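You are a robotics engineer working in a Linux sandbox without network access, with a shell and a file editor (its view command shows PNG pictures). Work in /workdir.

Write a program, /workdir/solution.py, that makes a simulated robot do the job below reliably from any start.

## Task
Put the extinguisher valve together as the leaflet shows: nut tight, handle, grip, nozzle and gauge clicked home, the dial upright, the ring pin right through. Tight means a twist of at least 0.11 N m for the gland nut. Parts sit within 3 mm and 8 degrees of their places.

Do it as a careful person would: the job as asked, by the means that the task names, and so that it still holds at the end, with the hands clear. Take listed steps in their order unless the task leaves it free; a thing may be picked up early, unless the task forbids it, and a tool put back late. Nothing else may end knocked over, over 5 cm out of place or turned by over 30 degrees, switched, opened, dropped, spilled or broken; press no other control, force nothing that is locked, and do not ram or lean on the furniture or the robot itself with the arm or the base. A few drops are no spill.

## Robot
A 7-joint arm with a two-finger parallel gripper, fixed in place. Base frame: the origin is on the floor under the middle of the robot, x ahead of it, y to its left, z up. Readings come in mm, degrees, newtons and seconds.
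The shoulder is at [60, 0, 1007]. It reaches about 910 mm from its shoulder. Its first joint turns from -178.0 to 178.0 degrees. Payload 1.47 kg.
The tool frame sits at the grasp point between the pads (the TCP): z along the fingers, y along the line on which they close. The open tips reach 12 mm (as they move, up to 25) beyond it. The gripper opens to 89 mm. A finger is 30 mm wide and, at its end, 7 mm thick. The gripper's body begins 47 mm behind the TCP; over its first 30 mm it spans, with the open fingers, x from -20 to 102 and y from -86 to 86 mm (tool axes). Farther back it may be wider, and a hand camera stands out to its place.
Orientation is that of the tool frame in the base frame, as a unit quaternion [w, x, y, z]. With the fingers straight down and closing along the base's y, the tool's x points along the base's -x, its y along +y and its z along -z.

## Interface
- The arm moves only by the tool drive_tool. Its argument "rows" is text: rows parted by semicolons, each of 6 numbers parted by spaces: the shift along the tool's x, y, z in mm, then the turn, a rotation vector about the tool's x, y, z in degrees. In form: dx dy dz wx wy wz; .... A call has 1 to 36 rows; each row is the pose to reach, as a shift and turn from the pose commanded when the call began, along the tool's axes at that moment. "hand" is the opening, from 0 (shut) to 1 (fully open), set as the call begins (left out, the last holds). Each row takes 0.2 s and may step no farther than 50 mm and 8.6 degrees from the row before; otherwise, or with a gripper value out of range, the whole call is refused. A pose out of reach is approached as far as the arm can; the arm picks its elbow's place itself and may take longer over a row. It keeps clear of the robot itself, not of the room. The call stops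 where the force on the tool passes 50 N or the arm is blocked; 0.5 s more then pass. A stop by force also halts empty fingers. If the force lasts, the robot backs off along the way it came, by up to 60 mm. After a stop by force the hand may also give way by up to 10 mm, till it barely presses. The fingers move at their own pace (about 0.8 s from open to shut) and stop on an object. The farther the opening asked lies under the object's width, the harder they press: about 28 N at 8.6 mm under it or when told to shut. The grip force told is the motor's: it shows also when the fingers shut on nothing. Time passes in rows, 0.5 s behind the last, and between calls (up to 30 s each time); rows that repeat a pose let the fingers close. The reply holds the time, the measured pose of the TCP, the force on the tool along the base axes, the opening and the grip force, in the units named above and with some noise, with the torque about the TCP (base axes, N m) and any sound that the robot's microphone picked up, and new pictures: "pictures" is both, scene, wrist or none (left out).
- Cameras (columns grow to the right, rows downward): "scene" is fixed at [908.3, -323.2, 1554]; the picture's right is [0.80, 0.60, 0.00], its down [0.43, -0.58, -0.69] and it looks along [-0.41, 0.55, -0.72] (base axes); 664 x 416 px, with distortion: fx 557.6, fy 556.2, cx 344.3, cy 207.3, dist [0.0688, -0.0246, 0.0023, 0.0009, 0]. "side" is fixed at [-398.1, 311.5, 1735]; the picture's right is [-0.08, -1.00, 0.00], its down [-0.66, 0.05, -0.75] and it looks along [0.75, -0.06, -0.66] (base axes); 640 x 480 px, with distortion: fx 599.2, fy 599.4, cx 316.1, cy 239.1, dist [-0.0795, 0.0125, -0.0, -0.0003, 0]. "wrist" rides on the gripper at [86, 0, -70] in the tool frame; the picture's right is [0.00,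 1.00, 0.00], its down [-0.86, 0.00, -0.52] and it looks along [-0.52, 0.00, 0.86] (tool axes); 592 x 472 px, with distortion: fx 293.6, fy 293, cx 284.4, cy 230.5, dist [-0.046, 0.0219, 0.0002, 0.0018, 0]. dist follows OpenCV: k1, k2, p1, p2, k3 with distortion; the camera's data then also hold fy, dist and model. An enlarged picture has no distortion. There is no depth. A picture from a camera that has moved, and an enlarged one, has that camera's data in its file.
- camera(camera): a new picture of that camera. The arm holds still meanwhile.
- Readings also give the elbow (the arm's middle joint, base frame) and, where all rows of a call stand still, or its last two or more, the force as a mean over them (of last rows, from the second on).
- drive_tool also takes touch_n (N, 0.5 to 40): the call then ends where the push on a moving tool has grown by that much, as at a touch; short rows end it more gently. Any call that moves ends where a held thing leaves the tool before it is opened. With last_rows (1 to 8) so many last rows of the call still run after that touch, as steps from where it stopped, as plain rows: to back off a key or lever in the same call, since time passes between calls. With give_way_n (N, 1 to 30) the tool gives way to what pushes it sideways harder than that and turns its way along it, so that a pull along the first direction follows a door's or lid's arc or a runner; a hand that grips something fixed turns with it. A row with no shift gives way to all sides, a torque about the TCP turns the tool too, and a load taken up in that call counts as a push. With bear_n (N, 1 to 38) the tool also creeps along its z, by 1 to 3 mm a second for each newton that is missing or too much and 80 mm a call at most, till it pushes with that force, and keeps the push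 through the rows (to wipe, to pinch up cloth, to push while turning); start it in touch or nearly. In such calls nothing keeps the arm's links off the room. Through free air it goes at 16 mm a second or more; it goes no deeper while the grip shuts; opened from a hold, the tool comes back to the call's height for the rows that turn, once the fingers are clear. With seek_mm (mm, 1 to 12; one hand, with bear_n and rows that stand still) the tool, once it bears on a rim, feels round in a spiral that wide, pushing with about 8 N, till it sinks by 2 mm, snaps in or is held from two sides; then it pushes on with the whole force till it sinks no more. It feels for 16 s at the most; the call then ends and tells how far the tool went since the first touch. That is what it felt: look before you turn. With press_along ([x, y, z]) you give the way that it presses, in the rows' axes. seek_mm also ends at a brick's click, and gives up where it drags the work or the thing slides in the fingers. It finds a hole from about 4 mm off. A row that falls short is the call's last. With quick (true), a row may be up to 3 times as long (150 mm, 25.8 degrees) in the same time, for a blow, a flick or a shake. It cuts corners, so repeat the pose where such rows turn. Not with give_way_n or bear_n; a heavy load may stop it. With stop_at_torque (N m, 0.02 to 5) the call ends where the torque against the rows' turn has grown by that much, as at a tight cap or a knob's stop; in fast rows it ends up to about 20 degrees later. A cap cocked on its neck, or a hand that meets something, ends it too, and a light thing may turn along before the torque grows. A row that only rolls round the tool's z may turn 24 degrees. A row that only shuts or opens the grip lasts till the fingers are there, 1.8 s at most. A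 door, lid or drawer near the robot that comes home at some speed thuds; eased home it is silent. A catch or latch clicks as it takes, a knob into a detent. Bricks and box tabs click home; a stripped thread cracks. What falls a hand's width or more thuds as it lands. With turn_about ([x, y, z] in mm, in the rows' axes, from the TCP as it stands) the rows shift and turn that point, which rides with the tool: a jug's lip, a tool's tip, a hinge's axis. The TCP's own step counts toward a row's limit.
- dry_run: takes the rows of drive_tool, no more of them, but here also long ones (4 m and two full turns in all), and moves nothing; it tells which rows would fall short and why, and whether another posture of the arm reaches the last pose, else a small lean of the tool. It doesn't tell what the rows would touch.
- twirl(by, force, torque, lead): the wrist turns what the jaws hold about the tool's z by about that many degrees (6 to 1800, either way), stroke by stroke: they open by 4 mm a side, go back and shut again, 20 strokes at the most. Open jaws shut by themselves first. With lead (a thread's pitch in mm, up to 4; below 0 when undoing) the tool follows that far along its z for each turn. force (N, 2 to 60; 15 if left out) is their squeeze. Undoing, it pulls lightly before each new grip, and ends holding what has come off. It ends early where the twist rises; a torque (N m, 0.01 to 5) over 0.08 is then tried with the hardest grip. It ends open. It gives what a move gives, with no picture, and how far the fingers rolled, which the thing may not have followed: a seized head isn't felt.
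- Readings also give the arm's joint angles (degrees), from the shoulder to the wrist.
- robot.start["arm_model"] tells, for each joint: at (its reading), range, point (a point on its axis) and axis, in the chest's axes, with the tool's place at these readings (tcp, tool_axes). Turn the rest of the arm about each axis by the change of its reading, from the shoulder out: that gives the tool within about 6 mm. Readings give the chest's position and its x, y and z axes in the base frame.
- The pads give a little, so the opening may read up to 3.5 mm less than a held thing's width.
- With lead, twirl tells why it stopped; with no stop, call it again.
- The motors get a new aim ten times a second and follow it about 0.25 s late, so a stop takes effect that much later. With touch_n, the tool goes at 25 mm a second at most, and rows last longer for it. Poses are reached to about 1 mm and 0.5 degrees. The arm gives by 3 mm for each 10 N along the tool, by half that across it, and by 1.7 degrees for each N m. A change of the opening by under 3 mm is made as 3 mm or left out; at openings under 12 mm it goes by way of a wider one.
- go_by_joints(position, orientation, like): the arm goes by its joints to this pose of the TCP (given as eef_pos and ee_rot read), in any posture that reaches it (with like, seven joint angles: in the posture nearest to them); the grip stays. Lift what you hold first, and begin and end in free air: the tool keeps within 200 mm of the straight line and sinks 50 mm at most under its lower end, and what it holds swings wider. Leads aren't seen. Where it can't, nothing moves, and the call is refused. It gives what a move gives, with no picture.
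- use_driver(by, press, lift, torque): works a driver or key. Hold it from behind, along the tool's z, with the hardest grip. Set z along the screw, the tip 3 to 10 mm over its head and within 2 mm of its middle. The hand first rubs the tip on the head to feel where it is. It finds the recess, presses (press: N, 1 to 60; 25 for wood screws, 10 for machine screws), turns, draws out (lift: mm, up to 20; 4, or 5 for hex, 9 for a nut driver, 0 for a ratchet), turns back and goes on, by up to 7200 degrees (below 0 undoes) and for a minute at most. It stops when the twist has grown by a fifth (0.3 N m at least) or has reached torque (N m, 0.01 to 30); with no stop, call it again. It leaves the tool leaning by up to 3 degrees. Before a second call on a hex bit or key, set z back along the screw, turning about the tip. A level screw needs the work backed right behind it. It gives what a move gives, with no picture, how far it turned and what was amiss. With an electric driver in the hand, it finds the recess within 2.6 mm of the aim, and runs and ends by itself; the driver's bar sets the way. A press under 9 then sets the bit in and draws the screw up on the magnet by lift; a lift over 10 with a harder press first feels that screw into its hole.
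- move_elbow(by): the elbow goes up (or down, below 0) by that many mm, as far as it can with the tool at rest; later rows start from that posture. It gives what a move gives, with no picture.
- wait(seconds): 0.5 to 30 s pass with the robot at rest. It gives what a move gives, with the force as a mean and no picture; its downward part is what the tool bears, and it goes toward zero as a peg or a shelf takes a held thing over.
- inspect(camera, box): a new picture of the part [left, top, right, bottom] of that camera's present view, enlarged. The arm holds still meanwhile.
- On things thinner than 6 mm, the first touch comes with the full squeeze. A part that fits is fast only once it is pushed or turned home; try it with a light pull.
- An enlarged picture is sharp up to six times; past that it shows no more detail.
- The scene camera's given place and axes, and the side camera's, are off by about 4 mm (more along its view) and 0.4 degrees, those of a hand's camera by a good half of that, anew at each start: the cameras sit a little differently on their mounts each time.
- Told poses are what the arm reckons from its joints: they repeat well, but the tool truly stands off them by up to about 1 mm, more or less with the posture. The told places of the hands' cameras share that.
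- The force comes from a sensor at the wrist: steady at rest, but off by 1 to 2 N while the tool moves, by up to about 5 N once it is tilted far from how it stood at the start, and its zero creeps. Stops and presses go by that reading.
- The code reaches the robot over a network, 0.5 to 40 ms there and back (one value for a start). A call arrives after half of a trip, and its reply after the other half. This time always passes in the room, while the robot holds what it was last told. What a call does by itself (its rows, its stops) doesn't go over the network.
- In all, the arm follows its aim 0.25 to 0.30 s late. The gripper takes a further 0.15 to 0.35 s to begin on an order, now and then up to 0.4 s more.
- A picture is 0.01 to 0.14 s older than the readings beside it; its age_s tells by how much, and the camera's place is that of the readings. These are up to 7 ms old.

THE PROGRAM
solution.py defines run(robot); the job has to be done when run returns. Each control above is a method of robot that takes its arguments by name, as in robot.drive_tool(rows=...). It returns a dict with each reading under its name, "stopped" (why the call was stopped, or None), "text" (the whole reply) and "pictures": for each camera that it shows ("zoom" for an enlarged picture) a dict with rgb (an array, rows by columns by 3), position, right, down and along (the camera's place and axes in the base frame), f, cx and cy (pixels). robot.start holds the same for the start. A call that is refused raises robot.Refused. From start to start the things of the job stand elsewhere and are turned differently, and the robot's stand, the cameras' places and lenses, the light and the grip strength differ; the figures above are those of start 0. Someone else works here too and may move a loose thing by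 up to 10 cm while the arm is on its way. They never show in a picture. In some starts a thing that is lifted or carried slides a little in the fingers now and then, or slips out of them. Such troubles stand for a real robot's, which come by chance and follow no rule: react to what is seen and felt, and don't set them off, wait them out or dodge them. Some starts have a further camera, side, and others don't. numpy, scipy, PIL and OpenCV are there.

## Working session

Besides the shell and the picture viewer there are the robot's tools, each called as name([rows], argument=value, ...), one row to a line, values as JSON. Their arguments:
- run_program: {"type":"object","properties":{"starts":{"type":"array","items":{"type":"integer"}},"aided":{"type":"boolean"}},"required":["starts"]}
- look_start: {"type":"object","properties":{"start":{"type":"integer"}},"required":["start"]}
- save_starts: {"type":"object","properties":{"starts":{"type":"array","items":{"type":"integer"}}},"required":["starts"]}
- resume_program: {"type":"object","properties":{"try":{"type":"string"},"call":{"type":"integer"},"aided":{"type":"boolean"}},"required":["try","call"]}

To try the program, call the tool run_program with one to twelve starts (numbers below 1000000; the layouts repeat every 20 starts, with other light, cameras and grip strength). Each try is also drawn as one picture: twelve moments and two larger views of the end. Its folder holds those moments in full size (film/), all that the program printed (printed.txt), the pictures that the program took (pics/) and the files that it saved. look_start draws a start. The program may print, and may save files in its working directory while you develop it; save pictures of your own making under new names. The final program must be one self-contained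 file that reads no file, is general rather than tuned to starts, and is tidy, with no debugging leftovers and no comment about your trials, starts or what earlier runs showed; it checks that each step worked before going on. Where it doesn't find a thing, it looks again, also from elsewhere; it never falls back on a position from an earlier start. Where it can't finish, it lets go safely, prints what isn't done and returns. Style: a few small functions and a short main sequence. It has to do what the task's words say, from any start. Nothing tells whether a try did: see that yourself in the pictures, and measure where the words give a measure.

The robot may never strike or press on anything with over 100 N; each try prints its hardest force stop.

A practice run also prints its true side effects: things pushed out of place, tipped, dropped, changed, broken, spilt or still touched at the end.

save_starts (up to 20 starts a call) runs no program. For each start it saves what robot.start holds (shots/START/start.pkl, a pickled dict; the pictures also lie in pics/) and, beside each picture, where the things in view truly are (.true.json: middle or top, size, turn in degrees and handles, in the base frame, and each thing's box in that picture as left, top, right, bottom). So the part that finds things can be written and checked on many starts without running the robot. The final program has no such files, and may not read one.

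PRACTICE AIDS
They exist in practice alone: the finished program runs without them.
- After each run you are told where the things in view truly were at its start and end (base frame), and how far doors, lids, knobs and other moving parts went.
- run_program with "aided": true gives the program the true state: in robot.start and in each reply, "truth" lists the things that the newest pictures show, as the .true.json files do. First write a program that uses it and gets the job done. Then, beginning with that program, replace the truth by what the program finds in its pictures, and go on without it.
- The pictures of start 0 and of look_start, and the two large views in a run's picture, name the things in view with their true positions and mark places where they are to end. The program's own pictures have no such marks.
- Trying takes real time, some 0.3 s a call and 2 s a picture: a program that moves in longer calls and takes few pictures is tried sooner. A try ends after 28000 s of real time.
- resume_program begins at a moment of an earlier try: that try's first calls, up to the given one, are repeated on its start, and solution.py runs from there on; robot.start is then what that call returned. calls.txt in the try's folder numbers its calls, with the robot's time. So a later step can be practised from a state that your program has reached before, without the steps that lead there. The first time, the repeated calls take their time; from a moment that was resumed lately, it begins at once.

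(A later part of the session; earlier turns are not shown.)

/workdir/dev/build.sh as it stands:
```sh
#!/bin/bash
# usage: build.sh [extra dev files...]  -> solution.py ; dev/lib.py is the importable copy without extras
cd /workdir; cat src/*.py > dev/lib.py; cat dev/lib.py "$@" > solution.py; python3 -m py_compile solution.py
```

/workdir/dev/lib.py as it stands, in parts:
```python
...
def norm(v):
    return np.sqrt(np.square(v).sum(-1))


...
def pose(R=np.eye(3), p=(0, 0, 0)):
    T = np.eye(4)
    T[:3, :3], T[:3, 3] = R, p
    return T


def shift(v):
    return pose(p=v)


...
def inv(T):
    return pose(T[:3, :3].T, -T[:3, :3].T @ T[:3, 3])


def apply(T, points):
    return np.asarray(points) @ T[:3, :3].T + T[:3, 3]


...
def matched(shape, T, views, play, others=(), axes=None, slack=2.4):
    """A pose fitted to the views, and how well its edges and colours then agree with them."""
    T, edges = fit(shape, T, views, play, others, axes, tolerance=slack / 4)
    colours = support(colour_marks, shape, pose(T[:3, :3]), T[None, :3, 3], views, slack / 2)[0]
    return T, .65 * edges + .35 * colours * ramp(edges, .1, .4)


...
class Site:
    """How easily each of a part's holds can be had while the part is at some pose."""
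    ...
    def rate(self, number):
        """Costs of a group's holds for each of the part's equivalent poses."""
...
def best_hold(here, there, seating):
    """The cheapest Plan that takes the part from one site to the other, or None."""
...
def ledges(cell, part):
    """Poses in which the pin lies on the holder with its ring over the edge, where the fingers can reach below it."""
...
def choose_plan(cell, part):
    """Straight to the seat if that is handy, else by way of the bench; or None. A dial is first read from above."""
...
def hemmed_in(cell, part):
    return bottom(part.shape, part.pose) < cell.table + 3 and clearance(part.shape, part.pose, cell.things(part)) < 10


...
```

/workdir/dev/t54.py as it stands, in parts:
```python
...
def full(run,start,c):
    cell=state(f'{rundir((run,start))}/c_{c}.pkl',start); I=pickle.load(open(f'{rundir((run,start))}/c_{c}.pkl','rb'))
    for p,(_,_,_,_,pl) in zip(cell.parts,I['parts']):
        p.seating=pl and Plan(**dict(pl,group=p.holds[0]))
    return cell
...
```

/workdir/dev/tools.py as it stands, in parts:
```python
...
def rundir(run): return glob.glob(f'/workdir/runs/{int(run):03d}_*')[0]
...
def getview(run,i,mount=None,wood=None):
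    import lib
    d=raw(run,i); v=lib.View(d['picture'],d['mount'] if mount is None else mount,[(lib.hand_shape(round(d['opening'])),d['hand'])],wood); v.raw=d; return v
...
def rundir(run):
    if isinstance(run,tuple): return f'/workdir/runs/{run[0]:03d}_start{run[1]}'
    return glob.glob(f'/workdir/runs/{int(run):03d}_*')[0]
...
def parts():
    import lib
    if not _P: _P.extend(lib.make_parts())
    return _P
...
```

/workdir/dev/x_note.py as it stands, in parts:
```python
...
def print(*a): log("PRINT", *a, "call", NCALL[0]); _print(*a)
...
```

```bash
cd /workdir; cat src/5_parts.py src/7_find.py
```

```text
# ---------------------------------------------------------------- the parts

@dataclass(eq=False)
class Holds:
    """Holds on a part that share the direction of the hand."""
    grasp: np.ndarray       # the tool's pose in the part's frame
    shifts: np.ndarray      # from there to each hold, along the tool's axes
    costs: np.ndarray
    width: float
    seats: bool             # firm enough to put the part home with

    def fitted(self, shape):
        """Those of the holds in which nothing but the pads touches the part."""
        hand = hand_shape(self.width + 1.5)
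        free = clearances(hand, self.grasp, self.shifts @ self.grasp[:3, :3].T, [(shape, SAME)], 1) > 0
        return replace(self, shifts=self.shifts[free], costs=self.costs[free])


def pinches(patch, close, ahead, width, leans, least, seats=True, cost=0.):
    """Holds whose pads cover at least that share of a patch of the part's middle plane.

    To seat a part, the covered piece should be centred on the line of push, which runs through the patch's middle.
    """
    groups = []
    for lean, side in product(leans, (1, -1)):
        z = apply(turn(close, lean), ahead)
        F = frame(z, side * np.cross(close, z), np.mean(patch, 0))
        x, _, depth = apply(inv(F), patch).T
        dx, dz = grid(range(-20, 21, 2), np.arange(depth.min() + 1, depth.max() + 6, 1.5)).T[:2, :, None]
        cover = ramp(15 - np.abs(x - dx), .5, 4) * ramp(dz - depth, 0, 4) * (dz - depth < 28)
        centres = cover @ patch / (cover.sum(1, keepdims=True) + 1e-6)
        off_pad, off_push = apply(inv(F), centres)[:, 0] - dx[:, 0], (centres - np.mean(patch, 0))[:, 0]
        costs = cost + 3 * (1 - cover.mean(1)) + (lean / 45) ** 2 + (off_pad / 20) ** 2 + seats * (off_push / 5) ** 2
        firm = cover.mean(1) >= least
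        groups.append(Holds(F @ shift(-tip_reach(width) * Z), (dx * X + dz * Z)[firm], costs[firm], width, seats))
    return [group for group in groups if len(group.costs)]


def axis_patch(low, high):
    return np.outer(np.linspace(low, high, 12), Z)


@dataclass(eq=False)
class Part:
    name: str
    shape: Shape
    rests: list             # the ways in which it can lie, handiest first
    symmetries: list
    holds: list = ()
    seat: np.ndarray = None     # where the hand brings it, in the valve's frame
    way: np.ndarray = None      # the direction in which it goes there
    lead: float = 0.            # the length of that way
    touch: float = 8.           # the force at which it counts as caught on that way
    entered: float = 3.     # how much of the way may then be left if it is rightly in
    force: float = 40.      # the hardest push that it gets while the fingers hold it
    sunk: float = None      # its height when it stands in the holder
    settles: float = 0.     # how far it goes on from there
    clicks: bool = False
    stopovers: list = None      # the ways in which to set it down, if not its rests
    headings: int = 0       # in how many directions to try it when looking for it
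    sure: float = .58       # the score from which it counts as seen at its seat
    wobble: float = .5      # how far it may swing towards a pad
    pose: np.ndarray = None
    plan: object = None
    seating: object = None      # the last plan that led to its seat
    placed: bool = False        # it is at its seat, if not yet home
    pushes: int = 0         # how often it was pushed or turned there since
    secured: bool = False       # it has clicked, is tight or was felt to be all the way in
    home: bool = False
    guesses: tuple = ()
    vain: np.ndarray = None     # where it was last tried for in vain; other guesses come before that one

    def __post_init__(self):
        self.stopovers, self.headings = self.stopovers or self.rests, self.headings or max(16, int(self.shape.radius))
        self.rests = [shift(-self.landmark(R)[1] * [1, 1, 0] - bottom(self.shape, R) * Z) @ R for R in self.rests]
        self.holds = [group for group in (group.fitted(self.shape) for group in self.holds) if len(group.costs)]

    def landmark(self, T):
        """The main colour, and a point of it that lies high up and near the middle."""
        main = np.bincount(self.shape.colours).argmax()
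        points = apply(T, self.shape.painted[self.shape.colours == main])
        merit = points[:, 2] - .2 * norm((points - points.mean(0))[:, :2])
        return COLOURS[main], points[np.argmax(merit.round(2))]

    def placements(self, rest, count):
        """A rest at so many turns about the upright, unless they are all alike."""
        return [rest] if len(self.symmetries) > 2 and abs(rest[2, 2]) > .99 else [S @ rest for S in spins(360 / count)]


BONNET = Part("bonnet", bonnet_shape(), [SAME], spins(90))
ROUND, ON_SIDES = spins(15), [turn(X, 90), turn(X, -90)]
FROM_FRONT = pose(np.column_stack([X, Z, -Y]))
STEEP, FLAT = (0, 15, 30, 38, 45, 52, 60), (60, 70, 80, 90, 105, 120, 135, 150)      # leans of the hand
EITHER_WAY = sorted({k * lean for lean in STEEP for k in (1, -1)})


def tipped(by):
    return turn(Y, by)


def spring():
    holds = pinches(axis_patch(13, 23.5), Y, -Z, 14, STEEP, .25)
    holds += pinches(axis_patch(4, 20), Y, -Z, 14, (80, 90), .3, False)
    holds += pinches(2.5 * around(Z, 6) + 12 * Z, Z, X, 24, (0,), .6, False, 2)
    symmetries = ROUND + [shift(24 * Z) @ tipped(180) @ S for S in ROUND]
    return Part("spring", spring_shape(), [SAME, tipped(90)], symmetries, holds,
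                seat=shift(94.5 * Z), way=-Z, lead=16, touch=3, sunk=17.8, settles=30.5, sure=.52)


def stem():
    holds = pinches(axis_patch(27, 42), Y, -Z, 8, STEEP, .15)
    holds += pinches(axis_patch(10, 16), Y, -Z, 15.8, (80, 90, 100), .5, False)
    return Part("stem", stem_shape(), [SAME, tipped(98)], ROUND, holds,
                seat=shift(79 * Z), way=-Z, lead=28, touch=4, sunk=8.8, sure=.7)


def gland_nut():
    holds = pinches(axis_patch(3, 15.5), Y, -Z, 27, STEEP, .4)
    holds += pinches(axis_patch(.5, 15.5), Y, -Z, 27, FLAT, .15, False)
    return Part("gland nut", nut_shape(), [SAME, tipped(90), tipped(180)], ROUND, holds,
                seat=shift(94.2 * Z), way=-Z, lead=36, touch=4, settles=5, stopovers=[SAME, tipped(90)])


def handle():
    holds = pinches([(x, 0, z) for x in (-6, 2, 10) for z in range(28, 51, 4)], Y, -Z, 37.6, EITHER_WAY, .6)
    holds += pinches([(x, 0, z) for x in (-6, 2, 10) for z in range(4, 51, 8)], Y, -X, 37.6, EITHER_WAY, .25, False, 2)
    for k in (1, -1):
        lever = grid(range(-56, -35, 4), (0, 3 * k, 6 * k), 5)
        holds += pinches(lever, Z, -k * Y, 9.3, (-40, -20, 0, 20, 40), .6, False, 2)
    for k, (z, leans) in product((1, -1), ((24, (35, 42, 48, 54, 70, 90)), (3, (110, 125, 135, 145)))):
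        holds += pinches(axis_patch(z, z + 21) + (2, 17.3 * k, 0), X, -Z, 45.7, -k * np.array(leans), .4, False)
    lying = [SAME, *ON_SIDES, tipped(211), tipped(180), tipped(90)]
    return Part("handle", handle_shape(), lying + [tipped(-5.7) @ S for S in ON_SIDES], [SAME], holds,
                seat=shift(77 * Z), way=-Z, lead=54, touch=6, entered=5, clicks=True, stopovers=lying, sure=.53)


def grip():
    holds = pinches([(x, 0, z) for x in range(-32, -7, 2) for z in (11.5, 13.5, 15.5)], Y, -Z, 27.8, EITHER_WAY, .2)
    holds += pinches([(x, 0, z) for x in range(-8, 8, 4) for z in (4, 8, 12)], Y, -X, 27.8, EITHER_WAY, .3, False, 2)
    holds += pinches([(x, 0, z) for x in range(-70, -45, 4) for z in (4, 8, 12)], Y, -Z, 27.8, EITHER_WAY, .5, False, 1)
    for k in (1, -1):
        holds += pinches(grid(range(-38, -13, 4), (7 * k, 11 * k), 8), Z, -k * Y, 15.8, (-30, 0, 30), .4, False, 2)
    stopovers = [SAME, turn(X, 42), turn(X, -42), tipped(-65), *ON_SIDES, tipped(185.8)]
    return Part("grip", grip_shape(), [SAME, tipped(185.8), *ON_SIDES], [SAME], holds,
                seat=shift([20, 0, 124]), way=-Z, lead=16, touch=6, entered=4.5, clicks=True, stopovers=stopovers)


def ring_pin():
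    ring = 59.5 * Z
    holds = pinches(ring + 12.8 * around(Y, 20), Y, -Z, 4, EITHER_WAY, .4)
    holds += [g for k in (1, -1) for g in pinches([ring + 2 * k * Y], X, k * Y, 28.6, (-15, 0, 15), .9, cost=2)]
    holds += [g for k in (1, -1) for g in pinches([ring], X, k * Y, 28.6, (0,), .2, False, 2)]
    return Part("ring pin", pin_shape(), [turn(X, 90)], spins(180), holds,
                seat=shift([-11.9, 26, 119]) @ FROM_FRONT, way=Y, lead=51, touch=6, sunk=4.2, headings=90, sure=.5)


def gauge():
    """It is seated only in holds that leave its dial in sight, and gently: sliding in the fingers would turn it."""
    holds = [g for S in ROUND for g in pinches(axis_patch(12, 23), S[:3, 1], -Z, 30, STEEP, .55)]
    holds = [replace(g, seats=angle((g.grasp @ CAMERA)[:3, 3], Z) < 62) for g in holds]
    holds += [g for S in spins(30) for g in pinches(axis_patch(10.5, 23), S[:3, 1], -Z, 30, FLAT[3:], .2, False)]
    for d in around(Z, 12):
        holds += pinches(np.outer(range(6, 14), d) + 17 * Z, Z, -d, 16, (0,), .5, False, 2)
    on_rim, aslant = ([tipped(by) @ S for S in spins(90)] for by in (90, 41))
    return Part("gauge", gauge_shape(), [SAME, *on_rim, *aslant, tipped(180)], [SAME], holds,
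                seat=shift([0, -19.2, 60]) @ FROM_FRONT, way=Y, lead=17, touch=6, entered=4.5, sunk=8.8, clicks=True,
                force=15, stopovers=[SAME, *on_rim])


def nozzle():
    holds = pinches(axis_patch(32, 41), Y, -Z, 19.4, (45, 60, 70, 80, 86, 95), .4)
    holds += pinches(axis_patch(51, 55), Y, -Z, 23, STEEP[2:] + FLAT[1:4], .8, False)
    holds += pinches(axis_patch(10, 19), Y, Z, 16, STEEP[2:] + FLAT[1:4], .3, False)
    holds += pinches(2.5 * around(Z, 6) + 27.6 * Z, Z, X, 55.2, (0,), .6, False, 2)
    return Part("nozzle", nozzle_shape(), [tipped(85.7), tipped(180), SAME], ROUND, holds,
                seat=shift([21, 0, 60]) @ tipped(90), way=-X, lead=17, touch=3, entered=6.8, sunk=8.8, clicks=True,
                wobble=3, stopovers=[tipped(85.7), tipped(180)], sure=.45)


def make_parts():
    """The parts in the leaflet's order."""
    return [spring(), stem(), gland_nut(), handle(), grip(), ring_pin(), gauge(), nozzle()]


# ---------------------------------------------------------------- finding the things

WORK_PLACE = grid(range(-345, 440, 3), range(-230, 210, 3))


def sight_valve(cell, view):
    """Placements of the valve's jig at the blue patches of a picture, as (score, pose)."""
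    mask = cv2.morphologyEx((view.colours()[0] > .5).astype(np.uint8), cv2.MORPH_CLOSE, np.ones((5, 5)))
    _, _, sizes, centres = cv2.connectedComponentsWithStats(mask)
    found = []
    for size, centre in zip(sizes[1:, 4], centres[1:]):
        spot = view.on_plane(centre, cell.table + 10) - 10 * Z
        area = size * (norm(spot - view.eye) / view.f) ** 2 / max(.2, unit(view.eye - spot)[2])
        if 1500 < area < 20000 and norm((spot - cell.chain.shoulder)[:2]) < 1000:
            facing = [S for S in spins(10) if S[:3, 1] @ (spot - cell.chain.shoulder) > 0]
            found += search(BODY, facing, spot + grid(*[range(-24, 25, 3)] * 2), [view], 4, 1)
    return found


def valve_sightings(cell):
    """Likely poses of the valve: from the fixed cameras first, then from the wrist on a round over the bench."""
    fixed = [View(picture) for name, picture in cell.robot.start["pictures"].items() if name != "wrist"]
    rounds = ([cell.look((cell.chain.shoulder + 520 * heading(a)) * [1, 1, 0] + cell.table * Z, 600, 0, 65, 500)]
              for a in (15, -35, 65, -80, 110))
    for views in chain([fixed], rounds):
        found = sorted((f for view in views for f in sight_valve(cell, view)), key=lambda f: -f[0])
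        yield from (T for score, T in found[:2] if score > .55)


def measure_valve(cell, T):
    """Fit the valve body from many sides, and measure on it how the wrist camera sits on its mount. True if it fits."""
    cell.fixtures = [(BODY, T), (LEAFLET, T @ shift(150 * Y))]
    views = [cell.look(apply(T, 45 * Z), 110, 0, 70, 320)]
    pixels = views[0].rgb.reshape(-1, 3)
    cell.wood = views[0].wood = np.median(pixels[pixels[:, 0] > 1.2 * pixels[:, 2]], 0)
    turns = [pose(T[:3, :3]) @ turn(Z, a) for a in range(-12, 13, 3)]
    found = search(BODY, turns, T[:3, 3] + grid(*[range(-20, 21, 2)] * 2), views, 2.5, 1)
    if not found:
        return False
    T = found[0][1]
    ways = [(-75, 45, 200), (-40, 60, 420), (0, 78, 185, 0), (0, 78, 400, 90), (0, 78, 185, 180), (0, 78, 400, 270),
            (40, 60, 420), (75, 45, 200), (0, 42, 200)]
    views += [cell.look(apply(T, 50 * Z), 80, *way) for way in ways]
    T, score = fit(BODY, T, views, (6, 6, 10, .02, .02, 4), mount_play=(3, 3, 5, .4, .4, .4),
                   reaches=(6, 5, 4, 3, 2.5, 2, 1.5, 1.2, .8, .6, .5))
    if score > .35:
        cell.valve, cell.mount = T, inv(views[0].told) @ views[0].T
        cell.fixtures = [(BODY, T), (LEAFLET, T @ shift(150 * Y))]
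    return score > .35


def find_valve(cell):
    if not any(measure_valve(cell, T) for T in valve_sightings(cell)):
        raise Lost("the valve body was not found")


def survey(cell, side):
    """Pictures of the whole work place, from two directions."""
    tiles = apply(cell.valve, grid((-200, 30, 260), (-105, 80)))
    return cell.screened([cell.look(tile, 150, side + k, 58, 400) for k in (-35, 35) for tile in tiles])


def coloured(views, colour, points):
    """For each point, the share of the pictures that show the colour there."""
    votes, count = np.zeros(len(points)), np.zeros(len(points))
    for view in views:
        seen = view.read(view.clear, points)
        votes += seen * view.read(view.evidence(view.f / 120)[BINS + COLOURS.index(colour)], points) / 100
        count += seen
    return votes / np.maximum(count, 1)


def find_fixtures(cell, views):
    """The leaflet, the parts' holder and the outline of the bench."""
    area, facing = apply(cell.valve, WORK_PLACE), pose(cell.valve[:3, :3])
    spots = apply(cell.valve, grid(range(-150, 151, 5), range(125, 230, 4)))
    spots = spots[(coloured(views, "bright", spots + apply(facing, (0, 4, 9))) > .5)
                  & (coloured(views, "wood", spots - apply(facing, 9 * Y)) > .5)]
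    leaflet = search(LEAFLET, [facing @ turn(Z, a) for a in np.arange(-21, 21, 1.2)], spots, views, 4, 1)
    spots = area[coloured(views, "dark", area + 18 * Z) > .5]
    spots = spots[np.mean([coloured(views, "dark", spots + 18 * Z + 48 * d) for d in around(Z, 12)], 0) > .75]
    holder = search(HOLDER, spins(3, 180), spots, views, 3.5, 1)
    if leaflet and leaflet[0][0] > .45:
        T = fit(LEAFLET, leaflet[0][1], views, (10, 4, .2, 0, 0, 2), axes=leaflet[0][1], reaches=(14, 9, 6, 4, 2))[0]
        cell.fixtures[1] = LEAFLET, T
    if holder and holder[0][0] > .45:
        T = fit(HOLDER, holder[0][1], views, (4, 4, .2, 0, 0, 3), reaches=(4, 3, 2, 1.5, 1))[0]
        cell.fixtures[2:] = [(HOLDER, T)]
    cell.outline = ConvexHull(area[coloured(views, "wood", area) > .9][:, :2]).equations


def floor_spots(cell):
    """Points of the work place, each at the height of what is there to lie on."""
    spots = apply(cell.valve, WORK_PLACE)
    spots = spots[cell.from_edge(spots) > -10]
    for shape, T in cell.fixtures:
        covered = shape.contains(apply(inv(T), spots + 6 * Z))
        if shape is LEAFLET:
            spots = spots[~covered]
        else:
            spots[covered, 2] += 17.8 if shape is HOLDER else 9.8
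    return spots


@dataclass(eq=False)
class Sighting:
    part: Part
    pose: np.ndarray
    score: float
    doubt: float            # how unusual it is to lie like that
    lean: float             # how unusual it is to lean there

    @property
    def middle(self):
        return apply(self.pose, self.part.shape.middle)

    def about_turned(self):
        return replace(self, pose=shift(self.middle) @ turn(Z, 180) @ shift(-self.middle) @ self.pose)

    def swivelled(self, views, slack):
        """At its best turn about its coloured piece: the pin's ring is found far more surely than its rod."""
        shape, pivot = self.part.shape, apply(self.pose, self.part.shape.painted.mean(0))
        best = search(shape, [S @ shift(-pivot) @ self.pose for S in spins(3)], pivot[None], views, slack / 2, 1)
        return replace(self, pose=best[0][1]) if best else self

    def overlaps(self, other):
        gap = clearance(self.part.shape, self.pose, [(other.part.shape, other.pose)], 0)
        return gap < -1.5 or norm(self.middle - other.middle) < 8


def ranked(sightings):
    return sorted((f for f in sightings if f.score > .4), key=lambda f: -f.score)


def buried(cell, part, T):
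    """True if the part would reach into a fixture, other than by standing in a socket."""
    return not (part.sunk and abs(T[2, 2]) > .9) and clearance(part.shape, shift(3 * Z) @ T, cell.fixtures, 0) < -4.5


def refine(cell, sighting, views, slack, loose=False):
    """The sighting fitted closely and rated. A loose fit lets the part lean.

    Bright metal is easily fancied in the leaflet's white border, so it counts for less there.
    """
    part, play = sighting.part, (3, 3, 3, 6, 6, 6) if loose else (3, 3, .6, 0, 0, 8)
    T, score = matched(part.shape, sighting.pose, views, play, cell.fixtures[2:], slack=slack)
    fancied = part.landmark(T)[0] == "bright" and clearance(part.shape, T, cell.fixtures[1:2], 12) < 12
    score -= sighting.doubt + sighting.lean * loose + .15 * fancied + buried(cell, part, T)
    return replace(sighting, pose=T, score=score)


def trials(cell, part, views, floor):
    """The ways in which a part may lie, as (number of the rest, pose, spots where its colour shows)."""
    sockets = [s for shape, T in cell.fixtures if shape is HOLDER and part.sunk for s in apply(T, SOCKETS)]
    for socket in sockets:
        if norm((floor - socket)[:, :2]).min(initial=9) < 5:
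            yield 0, SAME, socket + grid((-2, 0, 2), (-2, 0, 2), part.sunk)
    for number, rest in enumerate(part.rests):
        colour, landmark = part.landmark(rest)
        yield number, rest, floor[coloured(views, colour, floor + landmark) > .45]


def sightings(cell, part, views, slack, floor, expected=()):
    """Distinct likely placements of a part, best first. Unless it is expected here, rarer rests are a last resort."""
    found = [refine(cell, Sighting(part, T, 0, .03, .1), views, slack) for T in expected]
    for number, rest, spots in trials(cell, part, views, floor):
        for score, T in search(part.shape, part.placements(rest, part.headings), spots, views, slack):
            borne = cell.from_edge(apply(T, part.shape.middle)) > 4
            if score > .4 and borne and (rest is SAME or clearance(part.shape, T, cell.fixtures, 0) > -4.5):
                aloft = rest is not SAME and bottom(part.shape, T) > cell.table + 5
                doubt, lean = .03 * min(number, 2) + .08 * aloft, .04 if rest is SAME else .15
                found.append(refine(cell, Sighting(part, T, score, doubt, lean), views, slack))
        if not expected and any(f.score > .7 for f in found):
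            break
    turned = [f.swivelled(views, slack) if part.name == "ring pin" else f.about_turned() for f in ranked(found)[:3]]
    found = ranked(found + [refine(cell, f, views, slack) for f in turned])
    found = ranked(found + [refine(cell, f, views, slack, True) for f in found[:2]])
    return [f for i, f in enumerate(found) if not any(f.overlaps(better) for better in found[:i])]


def recognise(cell, views, slack, floor, wanted=None, expected=()):
    """Sightings of all loose things, best first. One that shares its place with another loses by it."""
    found = []
    for part in [BONNET, *(p for p in cell.parts[::-1] if not p.home)]:
        found += sightings(cell, part, views, slack, floor, expected if part is wanted else ())
        for f in found:
            if f.part is part and f.score > .75 and not wanted and part is not BONNET:
                floor = floor[~part.shape.contains(apply(inv(f.pose), floor * [1, 1, 0] + f.middle * Z))]
    rivals = [max((g.score for g in found if g is not f and g.overlaps(f)), default=0) for f in found]
    return ranked(replace(f, score=f.score - .2 * ramp(rival - f.score, -.1, .2)) for f, rival in zip(found, rivals))


def allotted(parts, found):
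    """One sighting for as many of the parts as can have one, no two in the same place, with the best total score."""
    found = [f for f in found if f.part in parts]
    merit, choices = np.zeros((len(parts), len(found))), {}
    for f in reversed(found):
        slot = parts.index(f.part), next(i for i, g in enumerate(found) if g.overlaps(f))
        merit[slot], choices[slot] = f.score - .3, f
    return [choices[slot] for slot in zip(*linear_sum_assignment(merit, maximize=True)) if slot in choices]


def take_stock(cell, side):
    """Survey the bench and note where each thing is most likely to be."""
    views = survey(cell, side)
    find_fixtures(cell, views)
    found, loose = recognise(cell, views, 3, floor_spots(cell)), [p for p in cell.parts if not p.home]
    chosen = allotted(loose, found)
    cell.strangers = [(BONNET.shape, f.pose) for f in found
                      if f.part is BONNET and f.score > .6 and not any(f.overlaps(g) for g in chosen)]
    for part in loose:
        guesses = sorted((f for f in found if f.part is part), key=lambda f: f not in chosen)[:3]
        part.guesses = [f.pose for f in guesses]
        if guesses and (part.pose is None or guesses[0].score > .7):
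            part.pose = part.guesses[0]


def read_dial(part, T, views):
    """The part's pose, for the gauge turned about its axis as the dial shows: by its green field, then by its lines."""
    slants = [angle(view.eye - apply(T, 25 * Z), T[:3, 2]) for view in views]
    if part.name != "gauge" or min(slants) > 68:
        return T
    view, ring = views[np.argmin(slants)], around(Z, 180)
    face = fit(part.shape, T, [view], (1, 1, .1, .1, .1, 0), axes=T)[0] @ shift(25 * Z)
    x, y, _ = coloured([view], "green", apply(face, 8 * ring)) @ ring
    fits = [fit(DIAL, face @ turn(Z, a), [view], (1, 1, .1, .1, .1, 30), axes=face, reaches=(2, 1.5, 1, .7, .5, .4),
                tolerance=.25) for a in (np.degrees(np.arctan2(-x, y + 1e-3)), 0, -10, 10)]
    seen, score = max(fits, key=lambda f: f[1])
    note("dial %.1f (%.2f)" % (twist(inv(face) @ seen)[5], score))
    return T @ turn(Z, twist(inv(face) @ seen)[5]) if score > .5 else T


def examine(cell, part, T, least=.55):
    """Look closely at where the part should be, and take over its exact pose if it is there."""
    middle, radius = apply(T, part.shape.middle), part.shape.radius
    views = [cell.look(middle, 1.15 * radius + 22, side, 52, 190 + radius, subject=part) for side in (-50, 50)]
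    cell.fixtures[2:] = [(HOLDER, fit(HOLDER, U, views, (1, 1, .1, 0, 0, .5), cell.things()[3:])[0])
                         for _, U in cell.fixtures[2:]]
    floor = floor_spots(cell)
    floor = floor[norm((floor - middle)[:, :2]) < radius + 20]
    found = recognise(cell, cell.screened(views), 2.4, floor, part, [T])
    found = [f for f in found if f.part is part and f.score > least]
    if found:
        part.pose = read_dial(part, found[0].pose, views)
    return bool(found)


def locate(cell, part):
    """Find the part exactly; if it is not where it was last seen, survey the bench again from other sides."""
    if part.pose is not None and examine(cell, part, part.pose):
        return
    for side, least in ((0, .52), (40, .48), (-40, .44)):
        part.pose = None
        take_stock(cell, side)
        guesses = sorted(part.guesses, key=lambda T: part.vain is not None and norm((T - part.vain)[:3, 3]) < 30)
        if any(examine(cell, part, guess, least) for guess in guesses):
            return
    part.pose = None
    raise Lost(f"the {part.name} was not found")
```

```bash
cd /workdir; cat dev/t59.py; cat dev/t54.py; cat dev/t45.py; cat dev/ends.py; cat dev/x_drop3.py
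```

```text
from t54 import *
cs=lambda r,s:sorted(int(f.split('_')[-1][:-4]) for f in glob.glob(rundir((r,s))+'/c_*'))
cell=full(58,123,min(x for x in cs(58,123) if x>470)); p=cell.parts[5]; H=cell.fixtures[2][1]
print('pin in holder',apply(inv(H),apply(p.pose,[0*Z,59.5*Z])).round(1),'holder z',H[2,3]-cell.table)
for dz in (0,.3,.6,1):
    s=Site(cell,p,shift(dz*Z)@p.pose); print(dz,[round(float(s.rate(n).min()),1) for n,g in enumerate(p.holds) if g.width>20])
cell=full(58,9,min(x for x in cs(58,9) if x>270)); p=cell.parts[4]; pl=choose_plan(cell,p); T=pl.poses[0]@pl.grasp
print(pl.postures[0].round(),cell.chain.low,cell.chain.high)
for d in (15,30,45): q,ok=cell.chain.solve([T@shift(-d*Z)],pl.postures[0]); print(d,q.round(),ok)
from t45 import *
import time
def full(run,start,c):
    cell=state(f'{rundir((run,start))}/c_{c}.pkl',start); I=pickle.load(open(f'{rundir((run,start))}/c_{c}.pkl','rb'))
    for p,(_,_,_,_,pl) in zip(cell.parts,I['parts']):
        p.seating=pl and Plan(**dict(pl,group=p.holds[0]))
    return cell
if __name__=='__main__':
  for run,start,c,i,pics in ((54,12,401,4,(106,107)),(54,123,491,4,(98,99)),(54,15,74,1,(29,30))):
    cs=sorted(int(f.split('_')[-1][:-4]) for f in glob.glob(rundir((run,start))+'/c_*'))
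    c=min(x for x in cs if x>=c) if i==4 else min(x for x in cs if x>100)
    cell=full(run,start,c); p=cell.parts[i]
    if i==4: pl=choose_plan(cell,p); print(start,'plan',pl and (round(pl.cost,1),pl.seating,pl.grasp[:3,3].round()))
    views=[getview((run,start),k,None,cell.wood) for k in pics]
    for v in views: v.T=cell.valve@inv(valve_seen(cell,v))@v.T
    lib.note=lambda *a:print('   score %.2f'%a[3]); t=time.time(); T=find_perched(cell,p,views); lib.note=lambda *a:None
    tr=[t for t in views[-1].raw['truth'] if p.name in t['name']][0]
    print(start,T is not None and (np.array(tr['centre'])-apply(T,p.shape.middle)).round(1),'%.0f s'%(time.time()-t))
    if T is not None: p.pose=T; p.home=False; pl=choose_plan(cell,p); print('   plan',pl and (round(pl.cost,1),pl.seating,pl.grasp[:3,3].round()))
"""t45.py: ways from the gauge to its seat in 051/138"""
from tools import *
import lib
from lib import *
lib.note=lambda *a:None
def state(path,i):
    I=pickle.load(open(path,'rb')); r=FakeRobot(i); r.start=dict(I['start'],pictures=r.start['pictures']); cell=Cell(r)
    for k in "valve wood outline mount".split(): setattr(cell,k,I[k])
    cell.fixtures=list(zip((BODY,LEAFLET,HOLDER),I['fixtures'])); cell.strangers=[(BONNET.shape,T) for T in I['strangers']]
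    for p,(p.pose,_,p.home,p.placed,pl) in zip(cell.parts,I['parts']): pass
    return cell
if __name__=='__main__':
  for c in (326,353,389):
    cell=state('/workdir/runs/051_start138/c_%d.pkl'%c,18); p=cell.parts[6]; pl=choose_plan(cell,p)
    cell.held,cell.in_hand=p,inv(pl.grasp); cell.reading=dict(cell.reading,gripper_width=30)
    A=shift(25*Z)@pl.poses[0]@pl.grasp; qa=cell.chain.solve([A],pl.postures[0])[0][0]
    B=shift(-17*cell.way(p))@pl.poses[1]@pl.grasp; qb=cell.chain.solve([B],pl.postures[1])[0][0]
    print(c,qa.round(),qb.round())
    H=(60,105,150,200,260,340)
    E=[cell.raised(B,qb,h) for h in H]
    for h,e in zip(H,E): print('  end',h,e and (apply(inv(cell.valve),e[0][:3,3]).round(),e[1].round(),cell.chain.strain(e[1][None],cell.table)))
    for h in H[1:]:
        s=cell.raised(A,qa,h); o=''
        for e in E:
            if not(s and e): o+='     -    '; continue
            poses=cell.chain.forward(np.linspace(s[1],e[1],37))[0]
            o+=' %4d/%3d%s'%(min(cell.lowest(U) for U in poses),min(cell.gap(U,30) for U in poses),'*' if min(cell.gap(U,30) for U in poses)>max(3,min(cell.gap(s[0],30),cell.gap(e[0],30))-8) else ' ')
        print('  start',h,o)
"""ends.py RUN: measure and draw the dial in the last close-ups of un-aided tries"""
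from tools import *
from lib import *
import json
P=make_parts(); G=P[6]; ims=[]
for d in sorted(glob.glob('/workdir/runs/%03d_start*'%int(sys.argv[1]))):
    s=int(d.split('start')[-1]); L=s%20
    I=pickle.load(open(glob.glob('/workdir/runs/01[56]_start%d/s_all.pkl'%L)[0],'rb'))
    V=I['valve'] if isinstance(I,dict) else I[1]
    p=sorted(glob.glob(d+'/pics/*_zoom.png'),key=lambda f:int(f.split('/')[-1].split('_')[0]))
    views=[]
    for f in p[-2:]:
        j=json.load(open(f[:-3]+'json')); j['rgb']=cv2.imread(f)[...,::-1].copy(); j.pop('dist',None); views.append(View(j))
    T=V@G.seat; th=[(BODY,V)]+[(q.shape,V@shift(q.settles*q.way)@q.seat) for q in P if q is not G]
    ang=[angle(v.eye-apply(T,25*Z),T[:3,2]) for v in views]; v=views[int(np.argmin(ang))]
    U=fit(BODY,V,[v],(4,4,4,.4,.4,.5),th[1:]+[(G.shape,T)],reaches=(5,4,3,2.5,1.7,1.2,.8,.5))[0]; v.T=V@inv(U)@v.T
    T1=fit(G.shape,T,[v],(2,2,1,1,1,.1),th,T)[0]
    r=[matched(G.shape,T1@turn(Z,r),[v],(.5,.5,.5,.5,.5,30),th,T1) for r in (-8,0,8)]
    U,sc=max(r,key=lambda f:f[1]); print(s,'view %d roll %.1f (%.2f)'%(min(ang),twist(inv(T)@U)[5],sc),end='; ')
    g=np.stack(np.meshgrid(np.linspace(-17,17,160),np.linspace(17,-17,160)),-1).reshape(-1,2)
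    uv=v.project(apply(T1,25*Z)+g@T[:3,:2].T)[0].reshape(160,160,2).astype(np.float32)
    im=cv2.remap(v.rgb,uv,None,cv2.INTER_CUBIC); im[:,80]=(0,0,255); cv2.putText(im,str(s),(4,150),0,.5,(255,255,0),1); ims.append(im)
cv2.imwrite('/workdir/v/ends.png',np.hstack(ims)[...,::-1])
_cellcall, DROPPED, COUNT, RNG = Cell.call, set(), [0, 0], []
def _dropping(self, control, **k):
    r = _cellcall(self, control, **k)
    part = self.held
    if not part: COUNT[0] = 0; return r
    if not RNG: RNG.append(np.random.default_rng(int(abs(self.valve[0, 3]) * 100) + 7))
    if COUNT[0] == 0: COUNT[1] = RNG[0].integers(2, 8)
    COUNT[0] += control != "inspect"
    if part.name in ("grip", "ring pin") and part.name not in DROPPED and COUNT[0] >= COUNT[1] and part.plan.seating:
        DROPPED.add(part.name); at = apply(inv(self.valve), apply(self.carried, part.shape.middle)).round()
        rows = ";".join(["0 0 0 0 0 0"] * 5)
        Arm.call(self, "drive_tool", rows=rows, hand=min(1, (self.opening + 8) / 89))
        Arm.call(self, "drive_tool", rows=rows)
        t = truth_of(part); log("DROPPED", part.name, "from", at, "to", apply(inv(self.valve), t["centre"]).round(), t.get("tilt"), "call", NCALL[0])
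        return _cellcall(self, "drive_tool", rows=rows, hand=0)
    return r
Cell.call = _dropping
```

```bash
cd /workdir; cat > dev/t60.py <<'E'
from t54 import *
cs=lambda r,s:sorted(int(f.split('_')[-1][:-4]) for f in glob.glob(rundir((r,s))+'/c_*'))
print(cs(58,123))
cell=full(58,123,min(x for x in cs(58,123) if x>470)); p=cell.parts[5]; H=cell.fixtures[2][1]
print('pin in holder',apply(inv(H),apply(p.pose,[0*Z,59.5*Z])).round(1),'holder z',H[2,3]-cell.table)
print('holder in valve',apply(inv(cell.valve),H[:3,3]).round(), 'reach',norm((H[:3,3]-cell.chain.shoulder)[:2]))
here=Site(cell,p,p.pose); seat=Site(cell,p,cell.valve@p.seat)
print('here',[(g.width,g.seats,round(float(here.rate(n).min()),1)) for n,g in enumerate(p.holds) if np.isfinite(here.rate(n).min())])
L=ledges(cell,p); print(len(L),'ledges')
for T in L:
    s=Site(cell,p,T); a=best_hold(here,s,False); b=best_hold(s,seat,True)
    print(apply(inv(H),apply(T,[0*Z,59.5*Z])).round(), a and round(a.cost,1), b and round(b.cost,1), [(g.width,g.seats,round(float(s.rate(n).min()),1)) for n,g in enumerate(p.holds) if np.isfinite(s.rate(n).min())])
pl=choose_plan(cell,p); print(pl and pl.cost, hemmed_in(cell,p))
for q in cell.parts: print(q.name,q.home,q.pose is not None and apply(inv(H),apply(q.pose,q.shape.middle)).round())
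E
bash dev/build.sh dev/x_log.py dev/x_note.py; dev/py dev/t60.py; grep -n "pin" runs/058_start123/log.txt | cut -c1-200 | head -40
```

```text
[64, 91, 123, 154, 188, 203, 228, 259, 296, 343, 360, 398, 427, 466, 480, 494, 508, 522, 536, 550, 564, 578, 592, 606, 620, 634, 648, 662, 676]
pin in holder [[-21.3  19.7  19.8]
 [-41.7 -36.2  19.8]] holder z -0.23346906676351864
holder in valve [169. -31.  -0.] reach 460.0098640328237
here [(28.6, False, 4.7), (28.6, False, 5.8), (28.6, False, 5.8), (28.6, False, 4.7)]
5 ledges
[[  2. -30.  20.]
 [ 62. -30.  20.]] 14.9 6.0 [(28.6, True, 3.8), (28.6, True, 4.3), (28.6, True, 4.3), (28.6, True, 3.8), (28.6, False, 0.9), (28.6, False, 0.9)]
[[ 2. 30. 20.]
 [62. 30. 20.]] 13.9 6.0 [(28.6, True, 6.0), (28.6, True, 6.0), (28.6, True, 3.8), (28.6, True, 3.8), (28.6, True, 4.4), (28.6, True, 4.3), (28.6, True, 4.3), (28.6, True, 4.4), (28.6, True, 3.8), (28.6, True, 3.8), (28.6, True, 6.0), (28.6, True, 6.0), (28.6, False, 0.9), (28.6, False, 0.9), (28.6, False, 0.9), (28.6, False, 0.9)]
[[ 0. 32. 20.]
 [ 0. 92. 20.]] 13.9 6.0 [(28.6, True, 6.7), (28.6, True, 6.7), (28.6, True, 3.8), (28.6, True, 3.8), (28.6, True, 4.7), (28.6, True, 4.3), (28.6, True, 4.3), (28.6, True, 4.7), (28.6, True, 3.8), (28.6, True, 3.8), (28.6, True, 6.7), (28.6, True, 6.7), (28.6, False, 0.9), (28.6, False, 0.9), (28.6, False, 0.9), (28.6, False, 0.9)]
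[[ -2.  30.  20.]
 [-61.  30.  20.]] 13.9 6.0 [(28.6, True, 5.4), (28.6, True, 5.7), (28.6, True, 3.8), (28.6, True, 3.8), (28.6, True, 4.6), (28.6, True, 4.5), (28.6, True, 4.5), (28.6, True, 4.6), (28.6, True, 3.8), (28.6, True, 3.8), (28.6, True, 5.7), (28.6, True, 5.4), (28.6, False, 0.9), (28.6, False, 0.9), (28.6, False, 0.9), (28.6, False, 0.9)]
[[ -0. -32.  20.]
 [ -0. -92.  20.]] 13.9 6.1 [(28.6, True, 5.4), (28.6, True, 6.0), (28.6, True, 3.8), (28.6, True, 3.8), (28.6, True, 4.4), (28.6, True, 4.4), (28.6, True, 4.4), (28.6, True, 4.4), (28.6, True, 3.8), (28.6, True, 3.8), (28.6, True, 6.0), (28.6, True, 5.4), (28.6, False, 0.9), (28.6, False, 1.0), (28.6, False, 1.0), (28.6, False, 0.9)]
22.916095018567493 False
spring True [169. -28.  76.]
stem True [169. -28. 101.]
gland nut True [169. -28.  97.]
handle True [201. -28. 104.]
grip True [198. -28. 132.]
ring pin False [-34. -15.  20.]
gauge False [  64. -138.   12.]
nozzle False [-99. -37.   9.]
466:CHECKPOINT ring pin 398
474:PLAN ring pin rest 0 SEAT 4.0 w 4 tilts [36, 89] at [139.  32.  40.] call 405
479:  pregrasp pin p75 0.95 moved [0.  0.1 0. ] turn [0.  0.  0.1] err [-0.7  0.4  0.8] tilt 4/3
488:DROPPED ring pin from [139.  32. 236.] to [216.   7.  20.] 90 call 417
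490:PRINT the ring pin slipped out of the fingers; trying again call 418
500:  final pin p77 0.17 moved [-0.2  0.5 -0.2] turn [-0.2  0.2 -0.1] err [228.1  17.2 -99.1] tilt 90/90
501:  perched pin p77 0.52 moved [ -0.3  -6.6 -29.9] turn [-86.7 -21.4   2.4] err [228.2  24.3 -69.4] tilt 90/165
502:CHECKPOINT ring pin 427
543:CHECKPOINT ring pin 466
559:CHECKPOINT ring pin 480
575:CHECKPOINT ring pin 494
591:CHECKPOINT ring pin 508
607:CHECKPOINT ring pin 522
623:CHECKPOINT ring pin 536
639:CHECKPOINT ring pin 550
655:CHECKPOINT ring pin 564
671:CHECKPOINT ring pin 578
687:CHECKPOINT ring pin 592
703:CHECKPOINT ring pin 606
719:CHECKPOINT ring pin 620
735:CHECKPOINT ring pin 634
751:CHECKPOINT ring pin 648
767:CHECKPOINT ring pin 662
783:CHECKPOINT ring pin 676
799:PRINT Stopped: the ring pin could not be fitted. Not done: ring pin, gauge, nozzle. call 690
```

```bash
cd /workdir; sed -n 541,562p runs/058_start123/log.txt | cut -c1-220; cat dev/x_note.py | head -60
```

```text
    465 [drive] t=900.8 r=671 [199.8 -13.6  46.2] w 0.0 F [0.7 2.1 3.6] | [217.   6.  20.] 90/69.0   
    466 [drive] t=902.2 r=672 [198.9 -15.6  73.9] w 0.0 F [ 0.  -0.2 -0.5] | [217.   6.  20.] 90/69.0   
CHECKPOINT ring pin 466
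    467 [drive] t=903.3 r=673 [198.9 -15.5 130. ] w 0.0 F [ 0.1 -0.1 -0.2] | [217.   6.  20.] 90/69.0   
    468 [go_by] t=904.4 r=673 [153.6 -13.6 139.1] w 0.0 F [ 0.  -0.2 -0. ] | [217.   6.  20.] 90/69.0   
    469 [drive] t=906.2 r=674 [153.5 -13.5 139.2] w 88.8 F [-0.  -0.2 -0.1] | [217.   6.  20.] 90/69.0   
    470 [picture 92]
    471 [go_by] t=911.7 r=677 [208.8 -62.6 139.8] w 88.8 F [-0.2 -0.7 -0.3] | [217.   6.  20.] 90/69.0   
    472 [picture 93]
  DRAG clicked call 472
    473 [drive] t=917.3 r=685 [208.9 -62.6 139.9] w 0.0 F [-0.3 -0.7 -0.4] | [217.   6.  20.] 90/69.0   
    474 [go_by] t=923.0 r=687 [214.5   5.7 130.3] w 0.0 F [ 0.  -0.2 -0.1] | [217.   6.  20.] 90/69.0   
    475 [drive] t=926.1 r=689 [214.1   5.1  65.2] w 0.0 F [ 0.  -0.1 -0. ] | [217.   6.  20.] 90/69.0   
    476 [drive] t=928.3 r=690 [213.9   5.4  46.5] w 0.0 F [-0.3 -0.2  0.8] | [217.   6.  20.] 90/69.0  stopped in row 8: the force on the tool changed by as much a 
    477 [drive] t=929.3 r=691 [213.9   5.4  46.6] w 0.0 F [ 0.  -0.1 -0.1] | [217.   6.  20.] 90/70.0  stopped in row 2: the force on the tool changed by as much a 
    478 [drive] t=930.3 r=692 [214.    5.5  46.5] w 0.0 F [-1.  -1.6  3.7] | [217.   6.  20.] 90/70.0   
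    479 [drive] t=932.7 r=694 [201.6 -13.1  46.2] w 0.0 F [1.4 2.3 4.3] | [217.   6.  20.] 90/70.0   
    480 [drive] t=934.0 r=695 [200.5 -15.8  73.9] w 0.0 F [ 0.1 -0.2 -0.1] | [217.   6.  20.] 90/70.0   
CHECKPOINT ring pin 480
    481 [drive] t=935.2 r=695 [200.5 -15.7 129.7] w 0.0 F [ 0.3 -0.2 -0.4] | [217.   6.  20.] 90/70.0   
    482 [go_by] t=936.2 r=696 [154.1 -13.6 139.4] w 0.0 F [ 0.3 -0.2  0.2] | [217.   6.  20.] 90/70.0   
    483 [drive] t=938.0 r=697 [155.  -14.4 139.6] w 88.8 F [ 0.2 -0.2  0.1] | [217.   6.  20.] 90/70.0   
Part.rest = 0
def truth_of(part):
    return [v for k, v in TRUTH.items() if part.name.split()[-1] in k and not k.startswith('tap')][0]
NOTES = []
def note(what, part=None, T=None, score=0, before=None):
    cell = CELL[0]
    if what == "plan":
        p = part; pl = p.plan
        return log("PLAN", p.name, "rest", p.rest, "SEAT" if pl.seating else "STOPOVER", "%.1f" % pl.cost, "w", pl.group.width, "tilts", [int(angle((U @ pl.grasp)[:3, 2], -Z)) for U in pl.poses], "at", apply(inv(cell.valve), apply(p.pose, p.shape.middle)).round(0), "call", NCALL[0])
    if T is None: return log("  " + what, "clicked" * cell.clicked, "call", NCALL[0])
    V = pose(cell.valve[:3, :3]); mid = part.shape.middle if part else 70 * Z
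    d = apply(T, mid) - apply(before, mid); s = "  %s %s p%d %.2f moved %s turn %s" % (what, part.name.split()[-1] if part else "", len(PICS) - 1, score, apply(inv(V), d).round(1), twist(inv(before) @ T)[3:].round(1))
    t = None
    if part and TRUTH:
        with suppress(IndexError):
            t = truth_of(part); e = np.array(t["centre"]) - apply(T, mid); s += " err %s tilt %s/%.0f" % (apply(inv(V), e).round(1), t.get("tilt"), angle(T[:3, 2], Z))
    log(s)
    names = {id(BODY): "BODY", id(LEAFLET): "LEAFLET", id(HOLDER): "HOLDER", id(BONNET.shape): "BONNET", **{id(p.shape): i for i, p in enumerate(cell.parts)}}
    pic = len(PICS) - 1
    if what == "inhand" and EXTRA: fixed_pictures(cell, (apply(T, mid) + apply(cell.valve, 70 * Z)) / 2 if norm(apply(T, mid) - apply(cell.valve, 70 * Z)) < 120 else apply(T, mid), 70)
    NOTES.append(dict(what=what, part=part and cell.parts.index(part), T=T, before=before, score=score, pic=pic, truth=t, hand=cell.T, wood=cell.wood, valve=cell.valve, things=[(names[id(s)], U) for s, U in cell.things(part)]))
    pickle.dump(NOTES, open("notes.pkl", "wb"))
CELL, EXTRA = [], False
def fixed_pictures(cell, point, radius, tag=None):
    for camera, lens in cell.robot.start["pictures"].items():
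        if camera == "wrist": continue
        local = apply(inv(told_pose(lens)), point); size = np.array(lens["rgb"].shape[1::-1])
        half = size * np.clip(lens["f"] * radius / max(local[2], 1) / size[1], 1 / 12, .49)
        middle = np.clip([lens["cx"], lens["cy"]] + lens["f"] * local[:2] / max(local[2], 1), half, size - half)
        if tag: log(tag, camera, len(PICS))
        cell.call("inspect", camera=camera, box=[int(v) for v in np.r_[middle - half, middle + half]])
_stock = take_stock
def take_stock(cell, side):
    first = cell.outline is None
    _stock(cell, side)
    if EXTRA and first: fixed_pictures(cell, apply(cell.valve, 50 * Z), 80, "CALIB")
def save(cell, tag):
    pickle.dump(dict(valve=cell.valve, mount=cell.mount, lenses={k: dict(v, rgb=v['rgb'].shape) for k, v in cell.robot.start['pictures'].items()}, wood=cell.wood, outline=cell.outline, fixtures=[T for _, T in cell.fixtures], strangers=[T for _, T in cell.strangers],
        parts=[(p.pose, p.rest, p.home, p.placed, p.plan and dict(vars(p.plan), group=p.holds.index(p.plan.group))) for p in cell.parts], start={k: v for k, v in cell.start.items() if k != "pictures"}, held=cell.parts.index(cell.held) if cell.held else None, in_hand=cell.in_hand, aim=cell.aim), open("c_%d.pkl" % NCALL[0], "wb"))
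    log("CHECKPOINT", tag, NCALL[0])
def restore(robot, path):
    I = pickle.load(open(path, "rb")); now = robot.start; robot.start = dict(I["start"], **{k: v for k, v in now.items() if k != "pictures"}); robot.start["pictures"] = {}
    NCALL[0] = int(path.split("_")[-1][:-4])
    cell = Cell(robot); cell.start = I["start"]
    for k in "valve wood outline in_hand aim".split(): setattr(cell, k, I[k])
    cell.mount = I["mount"] if "mount" in I else I["mounts"]["wrist"]
    robot.start["pictures"] = {k: dict(v, rgb=np.zeros(v["rgb"], np.uint8)) for k, v in I["lenses"].items()}
    cell.fixtures = list(zip((BODY, LEAFLET, HOLDER), I["fixtures"])); cell.strangers = [(BONNET.shape, T) for T in I["strangers"]]
    for p, (p.pose, p.rest, p.home, p.placed, pl) in zip(cell.parts, I["parts"]):
        p.plan = pl and Plan(**dict(pl, group=p.holds[min(pl["group"], len(p.holds) - 1)])); p.secured = p.home; p.seating = p.plan if p.plan and p.plan.seating else None
    cell.held = None if I["held"] is None else cell.parts[I["held"]]
    return cell
_init = Cell.__init__
def _cell(self, robot): CELL.append(self); self.start = robot.start; _init(self, robot)
Cell.__init__ = _cell
_advance = advance_part
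def advance_part(cell, part): save(cell, part.name); _advance(cell, part)
_print = print
def print(*a): log("PRINT", *a, "call", NCALL[0]); _print(*a)
_run = run
```

```bash
cd /workdir; cat > dev/t60.py <<'E'
from t54 import *
cell=full(58,123,480); p=cell.parts[5]; H=cell.fixtures[2][1]
d=np.array([217.,6,20])-apply(inv(cell.valve),apply(p.pose,p.shape.middle)); print(d)
vs=[getview((58,123),k,None,cell.wood) for k in (92,93)]
p.pose,sc=matched(p.shape,shift(apply(pose(cell.valve[:3,:3]),d*[1,1,0]))@p.pose,vs,(3,3,.6,0,0,8),cell.fixtures[2:]); print(sc)
print('pin in holder',apply(inv(H),apply(p.pose,[0*Z,59.5*Z])).round(1),'holder z',H[2,3]-cell.table)
here=Site(cell,p,p.pose); seat=Site(cell,p,cell.valve@p.seat)
print('here',[(g.width,g.seats,round(float(here.rate(n).min()),1)) for n,g in enumerate(p.holds) if np.isfinite(here.rate(n).min())])
L=ledges(cell,p); print(len(L),'ledges')
for T in L:
    s=Site(cell,p,T); a=best_hold(here,s,False); b=best_hold(s,seat,True)
    print(apply(inv(H),apply(T,[0*Z,59.5*Z])).round(), a and round(a.cost,1), b and round(b.cost,1))
pl=choose_plan(cell,p); print(pl and pl.cost, hemmed_in(cell,p))
cv2.imwrite('v/a.png',np.hstack([v.rgb for v in vs])[...,::-1])
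E
dev/py dev/t60.py
```

```text
[14.2  22.19  0.45]
0.9207041201920345
pin in holder [[-34.9  -1.4  19.7]
 [-55.3 -57.3  19.7]] holder z -0.23346906676351864
here []
5 ledges
[[  2. -30.  20.]
 [ 62. -30.  20.]] None 6.0
[[ 2. 30. 20.]
 [62. 30. 20.]] None 6.0
[[ 0. 32. 20.]
 [ 0. 92. 20.]] None 6.0
[[ -2.  30.  20.]
 [-61.  30.  20.]] None 6.0
[[ -0. -32.  20.]
 [ -0. -92.  20.]] None 6.1
None False
```

View /workdir/v/a.png

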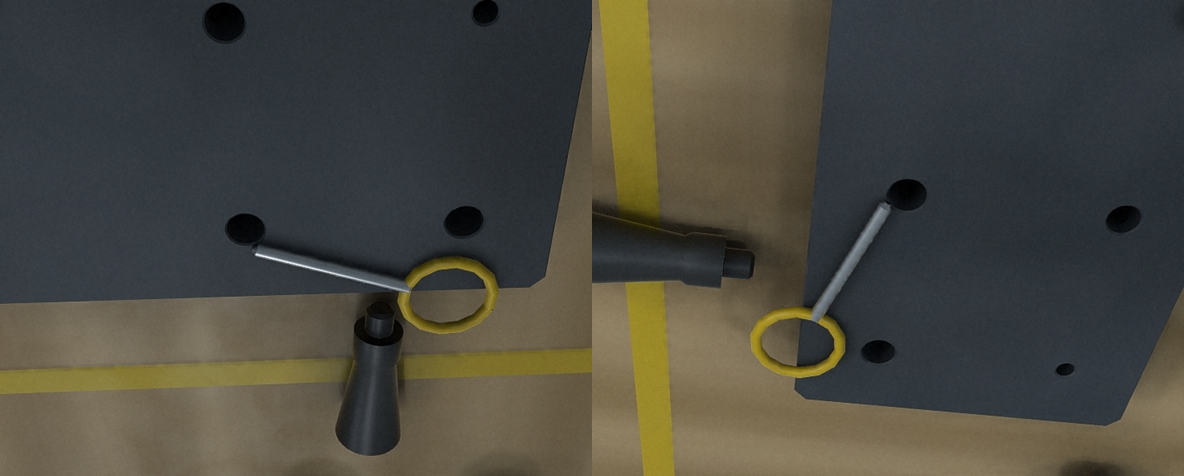

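```bash
cd /workdir; grep -n -B1 -A9 "HOLDER =\|def holder_shape\|SOCKETS =" src/2_models.py | cut -c1-160; grep -n -A22 "^def clearances" src/1_geometry.py src/2_models.py src/3_vision.py| cut -c1-170
```

```text
48-
49:def holder_shape():
50-    """The parts' holder, with a peg at both ends because they are hard to tell apart."""
51-    shape = Shape(4).prism(rect(-55, 55, -85, 85, 4), 0, 17.8)
52-    for k in (1, -1):
53-        shape.solid(*((30 * k, 60 * k, z) + 4 * around(Z, 8) for z in (17, 25)))
54-    return shape.paint("dark", grid((-47, 0, 47), (-77, -30, 30, 77), 18))
55-
56-
57-def leaflet_shape():
58-    """The leaflet on its stand, from the middle of its lower edge backwards."""
--
151-BODY, BRASS, HOLDER, LEAFLET, DIAL = body_shape(), brass_shape(), holder_shape(), leaflet_shape(), dial_shape()
152:SOCKETS = grid((-30, 30), (-60, 0, 60))
src/1_geometry.py:232:def clearances(shape, T, moves, others, within):
src/1_geometry.py-233-    """Least gap, up to `within`, between other placed shapes and a placed shape after each of some moves."""
src/1_geometry.py-234-    gaps = np.full(len(moves), float(within))
src/1_geometry.py-235-    for other, U in others:
src/1_geometry.py-236-        D = inv(U) @ T
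src/1_geometry.py-237-        if norm(apply(D, shape.middle) - other.middle) < shape.radius + other.radius + within + norm(moves).max():
src/1_geometry.py-238-            gaps = np.minimum(gaps, other.distances(apply(D, shape.cloud), moves @ U[:3, :3], within))
src/1_geometry.py-239-            gaps = np.minimum(gaps, shape.distances(apply(inv(D), other.cloud), -moves @ T[:3, :3], within))
src/1_geometry.py-240-    return gaps
src/1_geometry.py-241-
src/1_geometry.py-242-
src/1_geometry.py-243-def clearance(shape, T, others, within=30.):
src/1_geometry.py-244-    return clearances(shape, T, np.zeros((1, 3)), others, within)[0]
```

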